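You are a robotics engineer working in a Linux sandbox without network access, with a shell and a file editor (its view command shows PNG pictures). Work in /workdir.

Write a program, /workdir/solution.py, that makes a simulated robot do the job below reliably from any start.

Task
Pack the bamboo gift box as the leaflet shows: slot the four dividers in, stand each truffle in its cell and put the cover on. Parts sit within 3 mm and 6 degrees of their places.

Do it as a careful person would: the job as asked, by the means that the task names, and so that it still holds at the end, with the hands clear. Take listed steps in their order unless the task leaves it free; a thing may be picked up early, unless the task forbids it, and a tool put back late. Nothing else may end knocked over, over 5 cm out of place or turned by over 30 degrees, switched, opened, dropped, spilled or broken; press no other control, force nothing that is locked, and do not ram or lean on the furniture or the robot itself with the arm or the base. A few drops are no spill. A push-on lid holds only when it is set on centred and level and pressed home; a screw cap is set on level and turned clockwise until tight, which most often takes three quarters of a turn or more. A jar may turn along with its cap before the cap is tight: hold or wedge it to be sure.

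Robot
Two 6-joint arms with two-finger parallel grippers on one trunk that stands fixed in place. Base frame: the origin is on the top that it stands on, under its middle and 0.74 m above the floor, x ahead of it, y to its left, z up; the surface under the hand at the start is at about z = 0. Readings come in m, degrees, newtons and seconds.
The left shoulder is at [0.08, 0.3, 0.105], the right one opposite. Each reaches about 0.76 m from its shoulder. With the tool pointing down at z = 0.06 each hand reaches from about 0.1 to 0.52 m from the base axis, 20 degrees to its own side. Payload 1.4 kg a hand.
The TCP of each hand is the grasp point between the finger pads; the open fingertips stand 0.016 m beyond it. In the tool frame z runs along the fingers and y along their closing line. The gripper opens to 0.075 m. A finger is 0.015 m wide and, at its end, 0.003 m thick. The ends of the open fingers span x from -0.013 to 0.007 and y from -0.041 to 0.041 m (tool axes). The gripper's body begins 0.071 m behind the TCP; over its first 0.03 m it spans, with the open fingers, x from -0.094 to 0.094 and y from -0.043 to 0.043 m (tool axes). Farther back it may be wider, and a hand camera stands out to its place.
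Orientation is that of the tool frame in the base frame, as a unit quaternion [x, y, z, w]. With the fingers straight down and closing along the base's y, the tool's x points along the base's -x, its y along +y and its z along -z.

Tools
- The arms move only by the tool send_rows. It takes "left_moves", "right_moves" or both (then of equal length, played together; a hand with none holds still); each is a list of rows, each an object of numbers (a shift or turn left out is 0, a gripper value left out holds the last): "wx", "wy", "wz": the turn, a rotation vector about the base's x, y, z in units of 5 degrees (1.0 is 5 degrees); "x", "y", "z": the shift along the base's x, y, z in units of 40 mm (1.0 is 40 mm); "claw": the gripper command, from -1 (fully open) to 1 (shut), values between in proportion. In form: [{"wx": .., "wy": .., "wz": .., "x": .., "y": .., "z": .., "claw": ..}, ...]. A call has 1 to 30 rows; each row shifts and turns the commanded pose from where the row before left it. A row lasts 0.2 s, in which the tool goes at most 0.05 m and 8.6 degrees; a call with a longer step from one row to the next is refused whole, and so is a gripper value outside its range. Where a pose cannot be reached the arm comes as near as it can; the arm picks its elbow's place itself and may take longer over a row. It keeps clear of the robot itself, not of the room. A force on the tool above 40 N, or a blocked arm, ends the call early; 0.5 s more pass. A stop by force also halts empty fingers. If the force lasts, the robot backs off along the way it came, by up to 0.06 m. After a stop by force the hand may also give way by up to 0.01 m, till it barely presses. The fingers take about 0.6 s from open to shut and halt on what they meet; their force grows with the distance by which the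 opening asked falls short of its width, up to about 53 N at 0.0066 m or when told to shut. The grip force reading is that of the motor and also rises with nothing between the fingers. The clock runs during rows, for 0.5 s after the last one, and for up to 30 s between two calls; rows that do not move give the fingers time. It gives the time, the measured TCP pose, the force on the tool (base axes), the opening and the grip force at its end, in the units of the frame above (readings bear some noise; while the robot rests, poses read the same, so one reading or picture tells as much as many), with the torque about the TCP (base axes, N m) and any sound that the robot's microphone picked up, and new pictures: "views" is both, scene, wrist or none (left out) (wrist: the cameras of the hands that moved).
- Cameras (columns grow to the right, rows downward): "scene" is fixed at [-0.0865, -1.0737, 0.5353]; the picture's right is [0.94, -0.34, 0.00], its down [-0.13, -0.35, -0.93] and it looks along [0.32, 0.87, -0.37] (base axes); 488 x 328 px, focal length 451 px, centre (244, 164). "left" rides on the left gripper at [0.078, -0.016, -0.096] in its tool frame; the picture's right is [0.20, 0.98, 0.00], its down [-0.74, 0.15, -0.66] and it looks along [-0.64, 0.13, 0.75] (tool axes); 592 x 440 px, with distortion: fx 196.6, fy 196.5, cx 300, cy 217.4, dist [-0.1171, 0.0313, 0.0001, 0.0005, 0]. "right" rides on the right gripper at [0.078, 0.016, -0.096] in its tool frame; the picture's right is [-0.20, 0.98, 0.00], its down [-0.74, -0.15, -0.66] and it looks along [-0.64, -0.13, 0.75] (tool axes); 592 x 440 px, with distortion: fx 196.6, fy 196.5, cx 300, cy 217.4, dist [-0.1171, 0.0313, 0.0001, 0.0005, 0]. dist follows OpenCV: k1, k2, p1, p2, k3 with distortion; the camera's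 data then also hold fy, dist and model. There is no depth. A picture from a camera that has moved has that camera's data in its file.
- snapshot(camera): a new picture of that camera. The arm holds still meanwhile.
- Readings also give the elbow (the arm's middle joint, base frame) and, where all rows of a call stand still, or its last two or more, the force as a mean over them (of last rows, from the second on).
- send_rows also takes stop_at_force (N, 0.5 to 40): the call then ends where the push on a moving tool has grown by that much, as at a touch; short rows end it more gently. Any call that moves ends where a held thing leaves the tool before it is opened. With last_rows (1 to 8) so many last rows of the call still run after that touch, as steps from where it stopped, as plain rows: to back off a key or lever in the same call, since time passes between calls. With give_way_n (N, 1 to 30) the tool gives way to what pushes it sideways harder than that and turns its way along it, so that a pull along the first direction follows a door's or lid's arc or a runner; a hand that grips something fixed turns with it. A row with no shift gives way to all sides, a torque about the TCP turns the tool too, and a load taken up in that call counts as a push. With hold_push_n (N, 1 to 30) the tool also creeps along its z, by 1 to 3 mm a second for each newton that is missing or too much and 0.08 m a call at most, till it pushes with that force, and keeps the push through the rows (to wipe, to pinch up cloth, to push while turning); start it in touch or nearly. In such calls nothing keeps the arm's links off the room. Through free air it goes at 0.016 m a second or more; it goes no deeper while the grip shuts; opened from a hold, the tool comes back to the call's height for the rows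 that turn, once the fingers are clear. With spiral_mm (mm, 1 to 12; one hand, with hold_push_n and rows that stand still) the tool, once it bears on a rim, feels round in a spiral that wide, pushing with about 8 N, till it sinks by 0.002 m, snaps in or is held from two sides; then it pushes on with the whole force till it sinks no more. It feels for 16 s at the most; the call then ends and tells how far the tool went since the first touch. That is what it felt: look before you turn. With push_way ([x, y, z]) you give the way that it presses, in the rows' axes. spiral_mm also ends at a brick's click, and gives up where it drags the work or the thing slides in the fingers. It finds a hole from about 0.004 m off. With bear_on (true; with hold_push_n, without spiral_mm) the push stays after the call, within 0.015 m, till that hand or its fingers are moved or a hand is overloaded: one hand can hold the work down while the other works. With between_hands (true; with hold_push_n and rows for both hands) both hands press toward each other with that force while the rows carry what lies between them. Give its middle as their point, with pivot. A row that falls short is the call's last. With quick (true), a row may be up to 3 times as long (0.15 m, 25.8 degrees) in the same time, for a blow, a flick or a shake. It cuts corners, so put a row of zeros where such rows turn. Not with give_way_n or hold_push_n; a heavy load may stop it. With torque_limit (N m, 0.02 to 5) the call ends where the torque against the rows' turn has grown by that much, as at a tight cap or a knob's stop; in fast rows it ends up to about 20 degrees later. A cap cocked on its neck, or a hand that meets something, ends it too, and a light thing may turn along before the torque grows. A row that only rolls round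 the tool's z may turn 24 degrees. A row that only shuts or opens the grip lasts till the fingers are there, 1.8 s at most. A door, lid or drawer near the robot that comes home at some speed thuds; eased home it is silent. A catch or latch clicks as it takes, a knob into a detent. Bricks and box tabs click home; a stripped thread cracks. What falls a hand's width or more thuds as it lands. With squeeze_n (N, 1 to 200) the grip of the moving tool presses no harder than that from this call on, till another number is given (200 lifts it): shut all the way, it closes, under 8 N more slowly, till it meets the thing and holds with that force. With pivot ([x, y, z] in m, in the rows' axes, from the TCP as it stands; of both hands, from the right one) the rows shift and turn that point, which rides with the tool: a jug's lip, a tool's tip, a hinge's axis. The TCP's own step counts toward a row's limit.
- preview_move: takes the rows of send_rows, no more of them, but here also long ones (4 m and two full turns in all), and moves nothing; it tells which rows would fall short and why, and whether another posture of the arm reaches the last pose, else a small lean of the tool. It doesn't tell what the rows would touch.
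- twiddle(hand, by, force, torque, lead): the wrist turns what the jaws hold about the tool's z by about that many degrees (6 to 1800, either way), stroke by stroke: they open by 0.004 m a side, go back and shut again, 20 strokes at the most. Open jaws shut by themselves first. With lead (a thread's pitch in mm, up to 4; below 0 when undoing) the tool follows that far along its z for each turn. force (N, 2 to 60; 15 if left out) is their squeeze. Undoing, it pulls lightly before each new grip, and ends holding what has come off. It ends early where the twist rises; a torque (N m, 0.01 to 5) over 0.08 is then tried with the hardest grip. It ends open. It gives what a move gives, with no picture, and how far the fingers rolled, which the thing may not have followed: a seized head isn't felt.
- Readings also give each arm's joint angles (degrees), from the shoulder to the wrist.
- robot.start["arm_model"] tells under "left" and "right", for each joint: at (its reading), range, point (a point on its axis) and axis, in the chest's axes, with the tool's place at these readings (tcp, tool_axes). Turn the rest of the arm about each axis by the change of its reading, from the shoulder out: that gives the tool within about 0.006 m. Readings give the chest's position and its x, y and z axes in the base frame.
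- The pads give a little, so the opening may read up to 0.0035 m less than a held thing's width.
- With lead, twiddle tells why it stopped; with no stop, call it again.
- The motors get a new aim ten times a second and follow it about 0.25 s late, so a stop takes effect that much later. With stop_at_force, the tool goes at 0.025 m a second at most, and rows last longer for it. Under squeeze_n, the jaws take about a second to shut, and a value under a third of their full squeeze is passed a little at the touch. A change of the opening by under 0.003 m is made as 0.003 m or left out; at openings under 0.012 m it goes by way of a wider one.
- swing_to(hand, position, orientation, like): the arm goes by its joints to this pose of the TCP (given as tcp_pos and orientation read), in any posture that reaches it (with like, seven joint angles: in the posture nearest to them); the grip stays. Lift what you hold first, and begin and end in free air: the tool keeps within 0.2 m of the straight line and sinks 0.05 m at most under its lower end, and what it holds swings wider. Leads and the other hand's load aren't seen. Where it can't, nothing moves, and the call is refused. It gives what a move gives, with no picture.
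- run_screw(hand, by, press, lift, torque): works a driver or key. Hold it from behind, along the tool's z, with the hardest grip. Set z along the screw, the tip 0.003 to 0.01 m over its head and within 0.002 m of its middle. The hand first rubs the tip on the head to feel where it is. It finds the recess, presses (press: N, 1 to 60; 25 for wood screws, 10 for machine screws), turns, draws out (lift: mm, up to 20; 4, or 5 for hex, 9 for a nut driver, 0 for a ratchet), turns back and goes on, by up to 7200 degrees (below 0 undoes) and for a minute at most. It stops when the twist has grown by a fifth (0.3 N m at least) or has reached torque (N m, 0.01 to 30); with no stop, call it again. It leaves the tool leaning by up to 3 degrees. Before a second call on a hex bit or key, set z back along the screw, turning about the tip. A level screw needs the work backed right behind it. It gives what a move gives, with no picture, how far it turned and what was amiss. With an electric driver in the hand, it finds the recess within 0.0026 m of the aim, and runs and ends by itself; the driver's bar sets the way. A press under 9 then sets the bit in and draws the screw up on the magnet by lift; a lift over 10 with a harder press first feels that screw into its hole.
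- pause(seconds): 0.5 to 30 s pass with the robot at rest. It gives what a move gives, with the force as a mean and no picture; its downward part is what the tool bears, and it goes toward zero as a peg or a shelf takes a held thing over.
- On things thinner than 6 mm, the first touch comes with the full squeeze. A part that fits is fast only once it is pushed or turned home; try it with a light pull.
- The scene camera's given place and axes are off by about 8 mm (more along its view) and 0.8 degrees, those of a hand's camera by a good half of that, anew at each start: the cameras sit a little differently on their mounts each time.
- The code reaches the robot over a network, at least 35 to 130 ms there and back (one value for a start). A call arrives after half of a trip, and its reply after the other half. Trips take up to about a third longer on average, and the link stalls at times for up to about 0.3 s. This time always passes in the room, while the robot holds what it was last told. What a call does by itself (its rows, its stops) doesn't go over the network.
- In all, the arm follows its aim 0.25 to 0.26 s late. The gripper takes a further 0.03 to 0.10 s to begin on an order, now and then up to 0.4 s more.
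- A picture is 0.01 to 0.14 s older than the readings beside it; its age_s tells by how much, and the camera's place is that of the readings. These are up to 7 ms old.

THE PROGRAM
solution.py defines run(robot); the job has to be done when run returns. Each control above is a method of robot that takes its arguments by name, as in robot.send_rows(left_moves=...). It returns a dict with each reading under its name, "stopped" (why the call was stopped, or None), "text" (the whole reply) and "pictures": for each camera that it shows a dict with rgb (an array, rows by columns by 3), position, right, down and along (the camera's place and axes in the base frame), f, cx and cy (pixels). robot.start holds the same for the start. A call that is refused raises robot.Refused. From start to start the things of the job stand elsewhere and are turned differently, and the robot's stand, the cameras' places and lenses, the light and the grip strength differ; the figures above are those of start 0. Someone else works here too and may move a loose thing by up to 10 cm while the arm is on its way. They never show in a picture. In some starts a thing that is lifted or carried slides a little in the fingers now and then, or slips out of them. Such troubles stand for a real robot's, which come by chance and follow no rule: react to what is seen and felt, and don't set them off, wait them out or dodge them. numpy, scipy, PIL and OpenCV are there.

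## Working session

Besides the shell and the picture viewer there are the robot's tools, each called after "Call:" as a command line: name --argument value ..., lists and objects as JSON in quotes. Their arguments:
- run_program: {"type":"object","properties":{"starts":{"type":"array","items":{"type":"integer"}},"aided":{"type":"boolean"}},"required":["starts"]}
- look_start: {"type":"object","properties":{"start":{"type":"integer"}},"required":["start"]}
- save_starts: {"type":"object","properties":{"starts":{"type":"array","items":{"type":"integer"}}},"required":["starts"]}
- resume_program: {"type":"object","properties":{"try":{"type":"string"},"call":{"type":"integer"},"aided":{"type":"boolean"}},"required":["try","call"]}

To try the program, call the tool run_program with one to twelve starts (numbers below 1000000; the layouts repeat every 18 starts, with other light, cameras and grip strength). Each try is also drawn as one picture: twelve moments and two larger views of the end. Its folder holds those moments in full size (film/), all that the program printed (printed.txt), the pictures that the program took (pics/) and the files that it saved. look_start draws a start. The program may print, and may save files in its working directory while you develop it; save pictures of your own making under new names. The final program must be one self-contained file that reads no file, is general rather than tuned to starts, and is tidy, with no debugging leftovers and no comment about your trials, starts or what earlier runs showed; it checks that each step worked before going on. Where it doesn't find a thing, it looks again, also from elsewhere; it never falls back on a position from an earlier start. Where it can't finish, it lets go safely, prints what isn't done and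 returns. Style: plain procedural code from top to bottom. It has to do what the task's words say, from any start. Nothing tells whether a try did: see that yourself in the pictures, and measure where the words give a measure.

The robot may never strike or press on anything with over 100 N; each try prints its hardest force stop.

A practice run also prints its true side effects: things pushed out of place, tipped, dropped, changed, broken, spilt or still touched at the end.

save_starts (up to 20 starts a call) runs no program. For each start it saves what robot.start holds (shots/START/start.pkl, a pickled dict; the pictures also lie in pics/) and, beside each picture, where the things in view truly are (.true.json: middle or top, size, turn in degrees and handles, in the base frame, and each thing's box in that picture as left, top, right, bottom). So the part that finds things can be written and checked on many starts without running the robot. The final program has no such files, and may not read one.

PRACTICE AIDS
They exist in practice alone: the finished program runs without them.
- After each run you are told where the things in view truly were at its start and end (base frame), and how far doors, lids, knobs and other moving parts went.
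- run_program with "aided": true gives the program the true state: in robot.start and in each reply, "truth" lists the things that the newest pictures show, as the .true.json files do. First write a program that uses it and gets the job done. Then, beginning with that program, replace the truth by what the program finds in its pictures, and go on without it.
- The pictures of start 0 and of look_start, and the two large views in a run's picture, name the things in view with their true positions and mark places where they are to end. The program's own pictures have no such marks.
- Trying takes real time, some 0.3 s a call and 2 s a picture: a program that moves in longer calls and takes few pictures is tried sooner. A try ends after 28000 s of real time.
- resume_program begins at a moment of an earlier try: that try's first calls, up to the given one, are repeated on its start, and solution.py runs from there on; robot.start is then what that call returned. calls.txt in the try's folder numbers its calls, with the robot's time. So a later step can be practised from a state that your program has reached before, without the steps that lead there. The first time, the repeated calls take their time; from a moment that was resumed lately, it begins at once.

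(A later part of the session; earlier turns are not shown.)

```bash
cd /workdir/dev; cat mk; wc -l p/*; cat p/a_geo* p/b_arm*
```

```text
#!/bin/sh
cd /workdir/dev; python build.py $(ls p | sed 's/.py//' | grep -v '^z' | paste -sd,) "$@"
   83 p/a_geo.py
  220 p/b_arm.py
   85 p/c_pic.py
  149 p/d_track.py
  144 p/e_find.py
  268 p/f_truffle.py
  195 p/g_go.py
   54 p/h_plan.py
  121 p/i_strip.py
  220 p/j_pack.py
   63 p/k_cover.py
   35 p/m_main.py
 1637 total
import cv2
import numpy as np
from scipy.ndimage import gaussian_filter1d, map_coordinates, maximum_filter1d
from scipy.optimize import least_squares
from scipy.spatial.transform import Rotation

inv, norm = np.linalg.inv, np.linalg.norm
HANDS = ("left", "right")
MM, DEG = 0.001, np.pi / 180


class Trouble(Exception):
    """A step that can't be carried through."""


# ---------------------------------------------------------------- poses and cameras

def twist(x):
    """The 4 x 4 pose for a shift and a rotation vector; also for a list of them."""
    x = np.asarray(x, float)
    pose = np.zeros(x.shape[:-1] + (4, 4))
    pose[..., :3, :3] = Rotation.from_rotvec(x[..., 3:]).as_matrix()
    pose[..., :3, 3], pose[..., 3, 3] = x[..., :3], 1
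    return pose


def untwist(pose):
    return np.concatenate([pose[..., :3, 3], Rotation.from_matrix(pose[..., :3, :3]).as_rotvec()], -1)


def shift(x=0.0, y=0.0, z=0.0, yaw=0.0):
    return twist([x, y, z, 0, 0, yaw])


def frame(axes, position):
    return twist(np.r_[position, Rotation.from_matrix(np.transpose(axes)).as_rotvec()])


def pointing(position, yaw, lean=0.0):
    """A tool pose with the fingers down; they lean toward the direction yaw, away from the camera."""
    return shift(*position, yaw) @ twist([0, 0, 0, 0, np.pi - lean, 0])


def apply(pose, points):
    return np.asarray(points) @ pose[:3, :3].T + pose[:3, 3]


def adjoint(pose):
    turn = pose[:3, :3]
    return np.block([[turn, np.cross(pose[:3, 3], turn.T).T], [np.zeros((3, 3)), turn]])


def yaw_of(pose):
    return np.arctan2(pose[1, 0], pose[0, 0])


def wrap(angle, period=2 * np.pi):
    return (angle + period / 2) % period - period / 2


def project(picture, points):
    """Pixels of points that are given in the camera's frame."""
    depth = np.maximum(points[..., 2], MM)
    x, y = points[..., 0] / depth, points[..., 1] / depth
    k1, k2, p1, p2, k3 = picture["dist"]
    r = np.minimum(x * x + y * y, 6)
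    gain = 1 + r * (k1 + r * (k2 + r * k3))
    return np.stack([picture["cx"] + picture["f"] * (x * gain + 2 * p1 * x * y + p2 * (r + 2 * x * x)),
                     picture["cy"] + picture["fy"] * (y * gain + 2 * p2 * x * y + p1 * (r + 2 * y * y))], -1)


def rays(picture, pixels):
    """Unit directions through pixels, in the camera's frame."""
    lens = np.array([[picture["f"], 0, picture["cx"]], [0, picture["fy"], picture["cy"]], [0, 0, 1]])
    flat = cv2.undistortPointsIter(np.reshape(pixels, (-1, 1, 2)).astype(float), lens,
                                   np.array(picture["dist"], float), None, None, (3, 50, 1e-9))[:, 0]
    way = np.c_[flat, np.ones(len(flat))]
    return way / norm(way, axis=1, keepdims=True)


def sample(image, pixels):
    at = np.moveaxis(pixels[..., ::-1], -1, 0)
    return np.stack([map_coordinates(image[..., c], at, order=1, mode="nearest") for c in range(image.shape[2])], -1)
# ---------------------------------------------------------------- arms and their errors
# One Kalman filter holds how each link of each arm truly sits, and where the larger things lie on the table.

JOINTS = [0, 1, 3, 4, 5, 6]
ERRORS = {"left": slice(0, 48), "right": slice(48, 96)}
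PLACES = {"box": slice(96, 99), "stand": slice(99, 102), "cover": slice(102, 105), "slate": slice(105, 108)}
SIZE = 108
PLAY = np.r_[[0.6 * MM] * 3, [0.2 * DEG] * 3]
FRICTION = np.array([0.05, 0.1, 0.1, 0.5, 0.3, 0.5]) * DEG
ARMS, WORLD = {}, {}


def tool_reading(reply, hand):
    return twist(np.r_[reply[hand + "_tcp_pos"], Rotation.from_quat(reply[hand + "_orientation"]).as_rotvec()])


def camera_reading(picture):
    return frame([picture["right"], picture["down"], picture["along"]], picture["position"])


def set_up(robot):
    WORLD.update(robot=robot, state=np.zeros(SIZE), spread=np.eye(SIZE), found=set(), leaflet=leaflet_at(0.42, 0.05, 0),
                 waiting=list(STAND_SLOTS), slotted=0, filled=set(), loose=[], failed=[], taken=None, covered=False)
    for hand in HANDS:
        model, start = robot.start["arm_model"][hand], robot.start
        points = np.add(model["point"], start["chest position"])[JOINTS]
        axes = np.array(model["axis"])[JOINTS]
        mount = inv(tool_reading(start, hand)) @ camera_reading(start["pictures"][hand])
        ARMS[hand] = dict(
            base=points[0], steps=[shift(*step) for step in np.diff(points, axis=0, prepend=0)],
            axes=axes / norm(axes, axis=1, keepdims=True),
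            tool=frame(model["tool_axes"], np.add(model["tcp"], start["chest position"]) - points[-1]),
            limits=(np.array(model["range"]) - np.c_[model["at"]])[JOINTS] * DEG,
            mount=mount, eye=mount, angles=np.zeros(6), aim=np.zeros(6), sag=np.zeros(6))
        sigma = np.tile(np.r_[[4 * MM] * 3, [0.02] * 3], (8, 1))
        sigma[0], sigma[3, 4], sigma[5, 5] = np.r_[[12 * MM] * 3, [0.01] * 3], 0.07, 0.05
        sigma[6], sigma[7] = np.r_[[5 * MM] * 3, [0.007] * 3], PLAY
        WORLD["spread"][ERRORS[hand], ERRORS[hand]] = np.diag(sigma.ravel() ** 2)
    note(robot.start)


def note(reply):
    """Takes over a reply's readings."""
    WORLD["reply"] = reply
    for hand, arm in ARMS.items():
        arm["angles"] = solve(hand, tool_reading(reply, hand), true=False, angles=arm["angles"])[0][0]
        arm["width"], arm["force"] = reply[hand + "_grip_width"], reply[hand + "_gripper_force"]
    return reply


def links(hand, angles=None, true=True):
    """Frames of the six joints, the camera (twice) and the tool: as they truly lie, or as they are read."""
    arm = ARMS[hand]
    angles = arm["angles"] if angles is None else angles
    errors = twist(WORLD["state"][ERRORS[hand]].reshape(8, 6) * true)
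    pose, frames = np.tile(np.eye(4), angles.shape[:-1] + (1, 1)), []
    for j in range(6):
        frames.append(pose @ arm["steps"][j] @ errors[j])
        pose = frames[-1] @ twist(angles[..., j, None] * np.r_[0, 0, 0, arm["axes"][j]])
    camera = pose @ arm["tool"] @ arm["mount"] @ errors[6] @ errors[7]
    return frames + [camera, camera, camera @ inv(arm["eye" if true else "mount"])]


def tool_pose(hand):
    return links(hand)[-1]


def solve(hand, goals, true=True, angles=None):
    """Joint angles for tool poses, and how far each set stays within the joints' ranges (below 0: out of reach)."""
    arm, goals = ARMS[hand], np.reshape(goals, (-1, 4, 4))
    if angles is None:
        angles = np.zeros((len(goals), 6))
        wrist = goals[:, :3, 3] - 0.15 * goals[:, :3, 2] - arm["base"]
        angles[:, 0] = np.arctan2(wrist[:, 1], wrist[:, 0]) * arm["axes"][0, 2]
        angles[:, 5] = wrap(np.arctan2(-goals[:, 0, 1], goals[:, 1, 1]) - angles[:, 0] * arm["axes"][0, 2])
        angles[:, 5] *= arm["axes"][5, 2]
    angles = np.array(angles, ndmin=2)
    for _ in range(30):
        frames = links(hand, angles, true)
        tool = frames[-1]
        miss = np.c_[(goals - tool)[:, :3, 3], untwist(goals @ inv(tool))[:, 3:]]
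        if np.abs(miss).max() < 1e-5:
            break
        axes = np.stack([frames[j][:, :3, :3] @ arm["axes"][j] for j in range(6)], 1)
        levers = np.stack([(tool - frames[j])[:, :3, 3] for j in range(6)], 1)
        slope = np.concatenate([np.cross(axes, levers), axes], 2)
        step = np.linalg.solve(slope @ slope.transpose(0, 2, 1) + 1e-5 * np.eye(6), slope @ miss[..., None])[..., 0]
        angles = wrap(angles + step / np.maximum(1, np.abs(step).max(1, keepdims=True) / 0.4))
    margin = np.minimum(angles - arm["limits"][:, 0], arm["limits"][:, 1] - angles).min(1)
    return angles, np.where(np.abs(miss).max(1) < MM, margin, -1)


def place_of(name):
    x, y, yaw = WORLD["state"][PLACES[name]]
    return shift(x, y, 0, yaw)


def loosen(name, distance, angle):
    """Allows for a thing having been moved."""
    WORLD["spread"][PLACES[name], PLACES[name]] += np.diag([distance, distance, angle]) ** 2


def camera_of(picture):
    return links(picture["hand"], picture["angles"])[7]


def expect(picture, name):
    """A thing's pose as the picture should show it, and how that depends on the filter's state."""
    frames, place = links(picture["hand"], picture["angles"]), place_of(name)
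    slope = np.zeros((6, SIZE))
    slope[:, ERRORS[picture["hand"]]] = np.hstack([-adjoint(inv(place) @ link) for link in frames[:8]])
    slope[:, PLACES[name]] = adjoint(shift(yaw=-yaw_of(place)))[:, [0, 1, 5]]
    return inv(frames[7]) @ place, slope


def renew_play(hand):
    """The last of an arm's errors is the play of its joints, which is new after each move."""
    play = slice(ERRORS[hand].stop - 6, ERRORS[hand].stop)
    WORLD["state"][play] = WORLD["spread"][play] = WORLD["spread"][:, play] = 0
    WORLD["spread"][play, play] = np.diag(PLAY ** 2)


def learn(picture, name, seen, weight):
    """Corrects the filter by a thing's pose as a picture shows it."""
    before, spread = WORLD["state"], WORLD["spread"]
    noise = inv(weight + np.eye(6))
    for _ in range(3):
        expected, slope = expect(picture, name)
        gain = spread @ slope.T @ inv(slope @ spread @ slope.T + noise)
        WORLD["state"] = before + gain @ (untwist(inv(expected) @ seen) + slope @ (WORLD["state"] - before))
    keep = np.eye(SIZE) - gain @ slope
    WORLD["spread"] = keep @ spread @ keep.T + gain @ noise @ gain.T


# ---------------------------------------------------------------- moving

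def bearing_of(hand, point):
    x, y = point[:2] - ARMS[hand]["base"][:2]
    return np.arctan2(y, x)


def eased(hand, goal):
    """The pose, leaned outward as far as the arm needs in order to reach it."""
    bearing = bearing_of(hand, goal[:3, 3])
    leans = np.outer(np.arange(0, 50, 3) * DEG, [0, 0, 0, np.sin(bearing), -np.cos(bearing), 0])
    goals = shift(*goal[:3, 3]) @ twist(leans) @ shift(*-goal[:3, 3]) @ goal
    return goals[np.argmax(solve(hand, goals)[1] > 3 * DEG)]


def way_to(hand, start, end, stride):
    """Tool poses from one posture to another, as they are read; the way curves round the arm's base."""
    poses, base = links(hand, np.linspace(start, end, 41), true=False)[-1], ARMS[hand]["base"]
    x, y, z = (poses[[0, -1], :3, 3] - base).T
    radius, bearing, height = np.linspace(*np.c_[np.hypot(x, y), np.arctan2(y, x), z], 41).T
    places = base + np.c_[radius * np.cos(bearing), radius * np.sin(bearing), height]
    steps = np.c_[norm(np.diff(places, axis=0), axis=1) / stride,
                  norm(untwist(poses[1:] @ inv(poses[:-1]))[:, 3:], axis=1) / (6 * DEG)]
    shares = np.linspace(0, 1, int(40 * steps.max()) + 2)[1:]
    poses = links(hand, start + np.outer(shares, end - start), true=False)[-1]
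    poses[:, :3, 3] = np.transpose([np.interp(shares * 40, np.arange(41), column) for column in places.T])
    return poses


def rows_along(poses):
    steps = np.c_[np.diff(poses[:, :3, 3], axis=0) / (40 * MM), untwist(poses[1:] @ inv(poses[:-1]))[:, 3:] / (5 * DEG)]
    return [dict(zip(("x", "y", "z", "wx", "wy", "wz"), map(float, step))) for step in steps]


def send(hand, rows, **options):
    for first in range(0, len(rows), 30):
        reply = note(WORLD["robot"].send_rows(**{hand + "_moves": rows[first:first + 30]}, **options))
        if reply["stopped"]:
            break
    return reply


def presses(hand):
    return WORLD["reply"][hand + "_wrist_force"][2] > 11


def step_to(hand, goal, stride):
    """One pass toward a true tool pose. Each joint is led on by as much as its friction holds it back."""
    arm = ARMS[hand]
    (end,), (margin,) = solve(hand, goal)
    if margin < 0:
        raise Trouble("a pose is out of the %s arm's reach" % hand)
    lead = arm["sag"] + FRICTION * np.tanh((end - arm["angles"]) / (0.2 * DEG))
    poses = way_to(hand, arm["angles"] + lead, end + lead, stride)
    aim = links(hand, arm["aim"], true=False)[-1]
    if norm(arm["aim"] - arm["angles"] - lead) > 2.2 * DEG:
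        poses = np.concatenate([way_to(hand, arm["aim"], arm["angles"] + lead, 20 * MM), poses])
    reply = send(hand, rows_along(np.concatenate([[aim], poses])) + [{"x": 0.0}])
    if reply["stopped"] or "out of reach" in reply["text"]:
        arm["aim"] = arm["angles"] + arm["sag"]
    else:
        arm["aim"] = end + lead
        if not presses(hand):
            arm["sag"] = arm["sag"] + 0.5 * np.clip(end - arm["angles"], -0.5 * DEG, 0.5 * DEG)
    return reply


def off_by(hand, goal):
    """How far the tool is from a pose; a turn counts about as much as it moves the end of a divider."""
    miss = untwist(inv(tool_pose(hand)) @ goal)
    return max(norm(miss[:2]), abs(miss[2]) / 1.5, 0.06 * norm(miss[3:]))


def move(hand, goal, within=1.0, stride=35 * MM):
    """Moves to a true tool pose, and corrects up to four times till the tool is that near it. False if it is stopped."""
    for _ in range(5):
        stopped = step_to(hand, goal, stride)["stopped"]
        if stopped and "left the tool" not in stopped:
            return False
        if not stopped and (off_by(hand, goal) < within or presses(hand)):
            break
    return True


def grip(hand, width, **options):
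    send(hand, [{"claw": float(1 - width / (37.5 * MM))}], **options)
```

```bash
cd /workdir/dev; cat p/c_pic* p/d_track*
```

```text
# ---------------------------------------------------------------- pictures

# Corners of a finger (y from its pad outward) and of the gripper's body, in the tool's frame.
FINGER = np.array([(x, y, z) for xs, thick, z in (((-7, 6), 3, 16), ((-22, 6), 8, 1), ((-45, 6), 17, -24),
                                                   ((-65, 6), 29, -46), ((-65, 6), 29, -70))
                   for x in xs for y in (0, thick)]) * MM
BODY = np.array([(x, y, z) for x in (-60, 7) for y in (-50, 50) for z in (-61, -90)]) * MM
FINGERTIPS = np.array([[6, -39, 16], [6, 39, 16]]) * MM


def fingers(width, corners=FINGER):
    return [(corners + [0, width / 2, 0]) * [1, side, 1] for side in (-1, 1)]


def look(hand):
    """A picture from the hand's camera, with the posture it was taken in; "image" is in units of the table's colour."""
    picture, arm = dict(WORLD["robot"].snapshot(camera=hand)["pictures"][hand]), ARMS[hand]
    arm["angles"] = solve(hand, camera_reading(picture) @ inv(arm["mount"]), False, arm["angles"])[0][0]
    renew_play(hand)
    picture.update(hand=hand, angles=arm["angles"], width=arm["width"])
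    return prepare(picture)


def prepare(picture):
    some = picture["rgb"][:220:3, ::3].reshape(-1, 3) + 1.0
    warmth = np.log(some[:, 0] / some[:, 2])
    table = (some.min(1) > 80) & (some.max(1) < 252) & (np.abs(warmth - 0.17) < 0.22)
    picture["image"] = (picture["rgb"] / np.median(some[table] if table.sum() > 50 else some, 0)).astype(np.float32)
    mask_hand(picture)
    return picture


def mask_hand(picture):
    """Marks the pixels that the hand itself fills."""
    mask, to_camera = np.zeros(picture["rgb"].shape[:2], np.uint8), inv(ARMS[picture["hand"]]["eye"])
    for part in fingers(picture["width"]) + [BODY]:
        for first in range(0, len(part) - 4, 4) if len(part) > 8 else (0,):
            corners = project(picture, apply(to_camera, part[first:first + 8]))
            cv2.fillConvexPoly(mask, cv2.convexHull(corners.round().astype(np.int32)), 1)
    mask[330:] = 1
    picture["mask"] = cv2.dilate(mask, np.ones((7, 7))) > 0


def find_fingertips(pictures):
    """Measures where the camera sits on the hand, from the open fingertips, which are dark in all its pictures."""
    arm, picture = ARMS[pictures[0]["hand"]], pictures[0]
    grey = np.percentile([one["rgb"].mean(2) for one in pictures], 75, axis=0).astype(np.float32)
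    tips = []
    for u, v in project(picture, apply(inv(arm["mount"]), FINGERTIPS)).astype(int):
        patch = cv2.resize(grey[v - 28:v + 36, u - 26:u + 26], None, fx=6, fy=6, interpolation=cv2.INTER_CUBIC)
        labels = cv2.connectedComponents((patch < np.percentile(patch, (3, 70)).mean()).astype(np.uint8))[1]
        rows, columns = np.nonzero(labels == np.bincount(labels[-1], labels[-1] > 0).argmax())
        tips.append([(columns[rows < rows.min() + 9].mean() - 2.5) / 6 + u - 26, (rows.min() - 3) / 6 + v - 28])
    offset = least_squares(lambda x: (project(picture, apply(inv(shift(*x) @ arm["mount"]), FINGERTIPS)) - tips).ravel(),
                           np.zeros(3)).x
    arm["eye"] = shift(*offset) @ arm["mount"]
    for one in pictures:
        mask_hand(one)


def in_view(picture, points):
    """Pixels of points in the camera's frame, and whether each lies in the picture and clear of the hand."""
    pixels, size = project(picture, points), np.array(picture["mask"].shape[::-1])
    good = (points[..., 2] > 0.03) & (norm(points[..., :2], axis=-1) < 2 * points[..., 2])
    good &= (np.abs(pixels - size / 2) < size / 2 - 3).all(-1)
    good[good] = ~picture["mask"][pixels[good][:, 1].astype(int), pixels[good][:, 0].astype(int)]
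    return pixels, good


def from_above(picture, camera, height, middle, half, cell):
    """The picture laid flat at that height: colours, what is in view, and the cells' places (rows along y)."""
    steps = np.arange(-round(half / cell), round(half / cell) + 1) * cell
    places = np.stack([*np.meshgrid(middle[0] + steps, middle[1] + steps), np.full((len(steps),) * 2, height)], -1)
    pixels, good = in_view(picture, apply(inv(camera), places))
    return cv2.remap(picture["image"], pixels.astype(np.float32), None, cv2.INTER_LINEAR), good, places


def hues(colours):
    """How much warmer than the table colours are (red over blue), and how much redder (red over green)."""
    logs = np.log(np.maximum(colours, 0) + 0.03)
    return logs[..., 0] - logs[..., 2], logs[..., 0] - logs[..., 1]


def ramp(value, low, high):
    return np.clip((value - low) / (high - low), 0, 1)
# ---------------------------------------------------------------- seeing things with straight edges
# Such a thing is a list of blocks (low corner, high corner, material); its pose is fitted to the edges in a picture.

TABLE, WOOD, STRIP, GOLD, SLOT, STONE, OTHER = range(7)
SHADES = np.array([[1, 1, 1], [1, 1, 1], [0.95, 0.7, 0.5], [0.5, 0.32, 0.18], [1.15, 1.08, 0.95], [0.66, 0.59, 0.44],
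                   [0.72, 0.56, 0.2], [0.6, 0.46, 0.15], [0.35, 0.22, 0.12], [0.35, 0.22, 0.12],
                   [0.55, 0.62, 0.74], [0.25, 0.28, 0.33], [0, 0, 0], [0, 0, 0]])
FLOOR, RIM, PITCH = 8 * MM, 26 * MM, 49 * MM
STRIP_HALF, STRIP_HEIGHT = 75.5 * MM, 18 * MM
STAND_SLOTS, STAND_TOP = np.array([-54, -18, 18, 54]) * MM, 30 * MM
COVER_TOP, SLATE_TOP, SLATE_HALF = 40 * MM, 6 * MM, 95 * MM


def block(x, y, z, material):
    """Ranges are in mm."""
    return np.r_[np.transpose([x, y, z]).ravel() * MM, material]


def turned(blocks, quarters):
    """The blocks, turned about z by each of these numbers of quarter turns."""
    result = []
    for turn in (shift(yaw=q * np.pi / 2).round() for q in quarters):
        for one in blocks:
            corners = apply(turn, one[:6].reshape(2, 3))
            result.append(np.r_[corners.min(0), corners.max(0), one[6]])
    return result


def strip_block(y, bottom):
    return block((-75, 75), (y / MM - 1.5, y / MM + 1.5), (bottom / MM, bottom / MM + 18.02), STRIP)


BOX = [block((-88, 88), (-88, 88), (0, 8), WOOD)] + turned(
    [block((72, 80), (-80, 80), (8, 26), WOOD)]
    + [block((71.99, 76), (y - 3.8, y + 3.8), (24, 26.01), SLOT) for y in (-24.5, 24.5)], range(4))
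STAND = turned([block((43, 57), (-68, 68), (0, 19), WOOD)], (0, 2)) + [block((-43, 43), (-6, 6), (0, 6), WOOD)]
COVER = turned([block((79.4, 84), (-84, 84), (37.2, 40), GOLD)], range(4))
SLATE = [block((-95, 95), (-95, 95), (0, 6), STONE)]


def cast(blocks, eye, ways):
    """What rays meet: the face's row in SHADES, and its distance."""
    ways = np.where(np.abs(ways) < 1e-9, 1e-9, ways)[:, None]
    one, other = (blocks[:, :3] - eye) / ways, (blocks[:, 3:6] - eye) / ways
    near = np.minimum(one, other)
    distance = near.max(2)
    distance[(distance > np.maximum(one, other).min(2)) | (distance < 0)] = 9
    first = np.arange(len(ways)), distance.argmin(1)
    face = 2 * blocks[first[1], 6].astype(int) + (near[first].argmax(1) < 2)
    return np.where(distance[first] < 9, face, TABLE), distance[first]


def outline(blocks, gap=4 * MM):
    """Points along all edges of the blocks, and the edges' directions."""
    points, ways = [], []
    for one in blocks[blocks[:, 6] != OTHER]:
        for axis in range(3):
            count, u, v = round((one[axis + 3] - one[axis]) / gap), (axis + 1) % 3, (axis + 2) % 3
            for i, j in ((0, 0), (0, 3), (3, 0), (3, 3)):
                edge = np.zeros((count, 3))
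                edge[:, axis] = np.interp(np.arange(count) + 0.5, (0, count), one[[axis, axis + 3]])
                edge[:, u], edge[:, v] = one[u + i], one[v + j]
                points.append(edge)
                ways.append(np.tile(np.eye(3)[axis], (count, 1)))
    return np.vstack(points), np.vstack(ways)


def tones(colours):
    """Brightness and warmth."""
    return np.stack([colours.mean(-1), 2 * (colours[..., 0] - colours[..., 2])], -1)


def visible_edges(picture, pose, blocks, edges):
    """The edge points that should show, with their pixels, normals and the step in tone across them."""
    pixels, good = in_view(picture, apply(pose, edges[0]))
    points, ways, pixels = edges[0][good], edges[1][good], pixels[good]
    if not len(points):
        return points, pixels, pixels, pixels
    along = project(picture, apply(pose, points + ways * 1e-4)) - pixels
    length = norm(along, axis=1)
    normals, eye = along[:, ::-1] * [-1, 1] / length[:, None], inv(pose)[:3, 3]
    faces, distances = np.array([cast(blocks, eye, rays(picture, pixels + normals * side) @ pose[:3, :3])
                                 for side in (-1.6, -0.1, 0.1, 1.6)]).transpose(1, 0, 2)
    faces = faces.astype(int)
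    steps = tones(SHADES[faces[2]]) - tones(SHADES[faces[1]])
    good = (norm(steps, axis=1) > 0.1) & (distances[1:3].min(0) > norm(points - eye, axis=1) - 2 * MM)
    good &= (length > 0.04) & (faces[0] == faces[1]) & (faces[2] == faces[3]) & (faces.max(0) < 2 * OTHER)
    return points[good], pixels[good], normals[good], steps[good]


def edge_slopes(picture, pose, points, normals):
    """How far edge points move along their normals for a twist of the pose."""
    pixels = project(picture, apply(pose, points))
    return np.stack([((project(picture, apply(pose @ nudge, points)) - pixels) * normals).sum(1) * 1e5
                     for nudge in twist(np.eye(6) * 1e-5)], 1)


def edge_profiles(picture, pixels, normals, steps, offsets):
    """Along each normal: the strength of the expected step, and how much it looks like that step (0 to 1)."""
    across = pixels[:, None] + normals[:, None] * offsets[:, None]
    along = (normals[:, ::-1] * [1, -1])[:, None]
    tone = tones(np.mean([sample(picture["image"], across + along * k) for k in (-1, 0, 1)], 0))
    spacing, size = offsets[1] - offsets[0], norm(steps, axis=1)[:, None]
    change = gaussian_filter1d(tone, 0.6 / spacing, axis=1, order=1) / spacing
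    strength = (change * steps[:, None]).sum(2) / size
    alike = np.clip((strength / (norm(change, axis=2) + 1e-6) - 0.5) / 0.3, 0, 1)
    return strength, alike * np.clip(strength / (tone[..., 0] + 0.15) / (0.12 * size), 0, 1)


def track(picture, guess, blocks, spread):
    """A thing's pose in the camera's frame near a guess, the share of its edges that fit, and the pose's weight."""
    blocks, pose, prior = np.array(blocks), guess, inv(spread)
    edges, chance = outline(blocks), np.random.default_rng(0)
    for scale in (1, 0.4, 0.15):
        points, pixels, normals, steps = visible_edges(picture, pose, blocks, edges)
        if len(points) < 20:
            return pose, 0, np.zeros((6, 6))
        slopes, root = edge_slopes(picture, pose, points, normals), np.linalg.cholesky(spread) * scale
        reach = np.clip(2.5 * np.percentile(norm(slopes @ root, axis=1), 90), 4, 40).round()
        fits = edge_profiles(picture, pixels, normals, steps, np.arange(-reach, reach + 0.1, 0.5))[1]
        fits[:, [0, -1]] = 0
        so_far, middle, rows = untwist(inv(guess) @ pose), np.zeros(6), np.arange(len(points))
        for _ in range(7):
            blur = np.median(norm(slopes @ root, axis=1))
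            soft = gaussian_filter1d(maximum_filter1d(fits, int(blur * 0.6) * 2 + 1, axis=1), 1 + blur * 0.4, axis=1)
            tries = middle + chance.standard_normal((1200, 6)) @ root.T
            scores = soft[rows, np.clip((tries @ slopes.T + reach) * 2 + 0.5, 0, 4 * reach).astype(int)].mean(1)
            best = tries[np.argsort(0.003 * ((tries + so_far) @ prior * (tries + so_far)).sum(1) - scores)[:40]]
            middle, root = best.mean(0), np.linalg.cholesky(1.3 * np.cov(best.T) + spread * (scale / 100) ** 2)
        pose = pose @ twist(middle)
    offsets = np.arange(-4, 4.1, 0.25)
    for _ in range(3):
        points, pixels, normals, steps = visible_edges(picture, pose, blocks, edges)
        if len(points) < 20:
            return pose, 0, np.zeros((6, 6))
        strength, fits = edge_profiles(picture, pixels, normals, steps, offsets)
        peaks = (strength >= np.roll(strength, 1, 1)) & (strength >= np.roll(strength, -1, 1)) & (abs(offsets) < 2.6)
        scores, rows = peaks * strength * fits * np.exp(-offsets ** 2 / 6), np.arange(len(points))
        at = np.clip(scores.argmax(1), 1, len(offsets) - 2)
        low, top, high = (strength[rows, at + k] for k in (-1, 0, 1))
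        quality = fits[rows, at] * (scores[rows, at] > 0)
        found = (offsets[at] + 0.125 * (low - high) / np.minimum(low - 2 * top + high, -1e-9)) * (quality > 0)
        slopes, so_far, step = edge_slopes(picture, pose, points, normals), untwist(inv(guess) @ pose), np.zeros(6)
        for _ in range(8):
            left = found - slopes @ step
            weighted = slopes.T * quality / (1 + (left / 0.6) ** 2) ** 2 / 1.5 ** 2
            step = np.linalg.solve(weighted @ slopes + prior, weighted @ found - prior @ so_far)
        pose = pose @ twist(step)
    return pose, np.mean((quality > 0.4) & (np.abs(left) < 1)), weighted @ slopes
```

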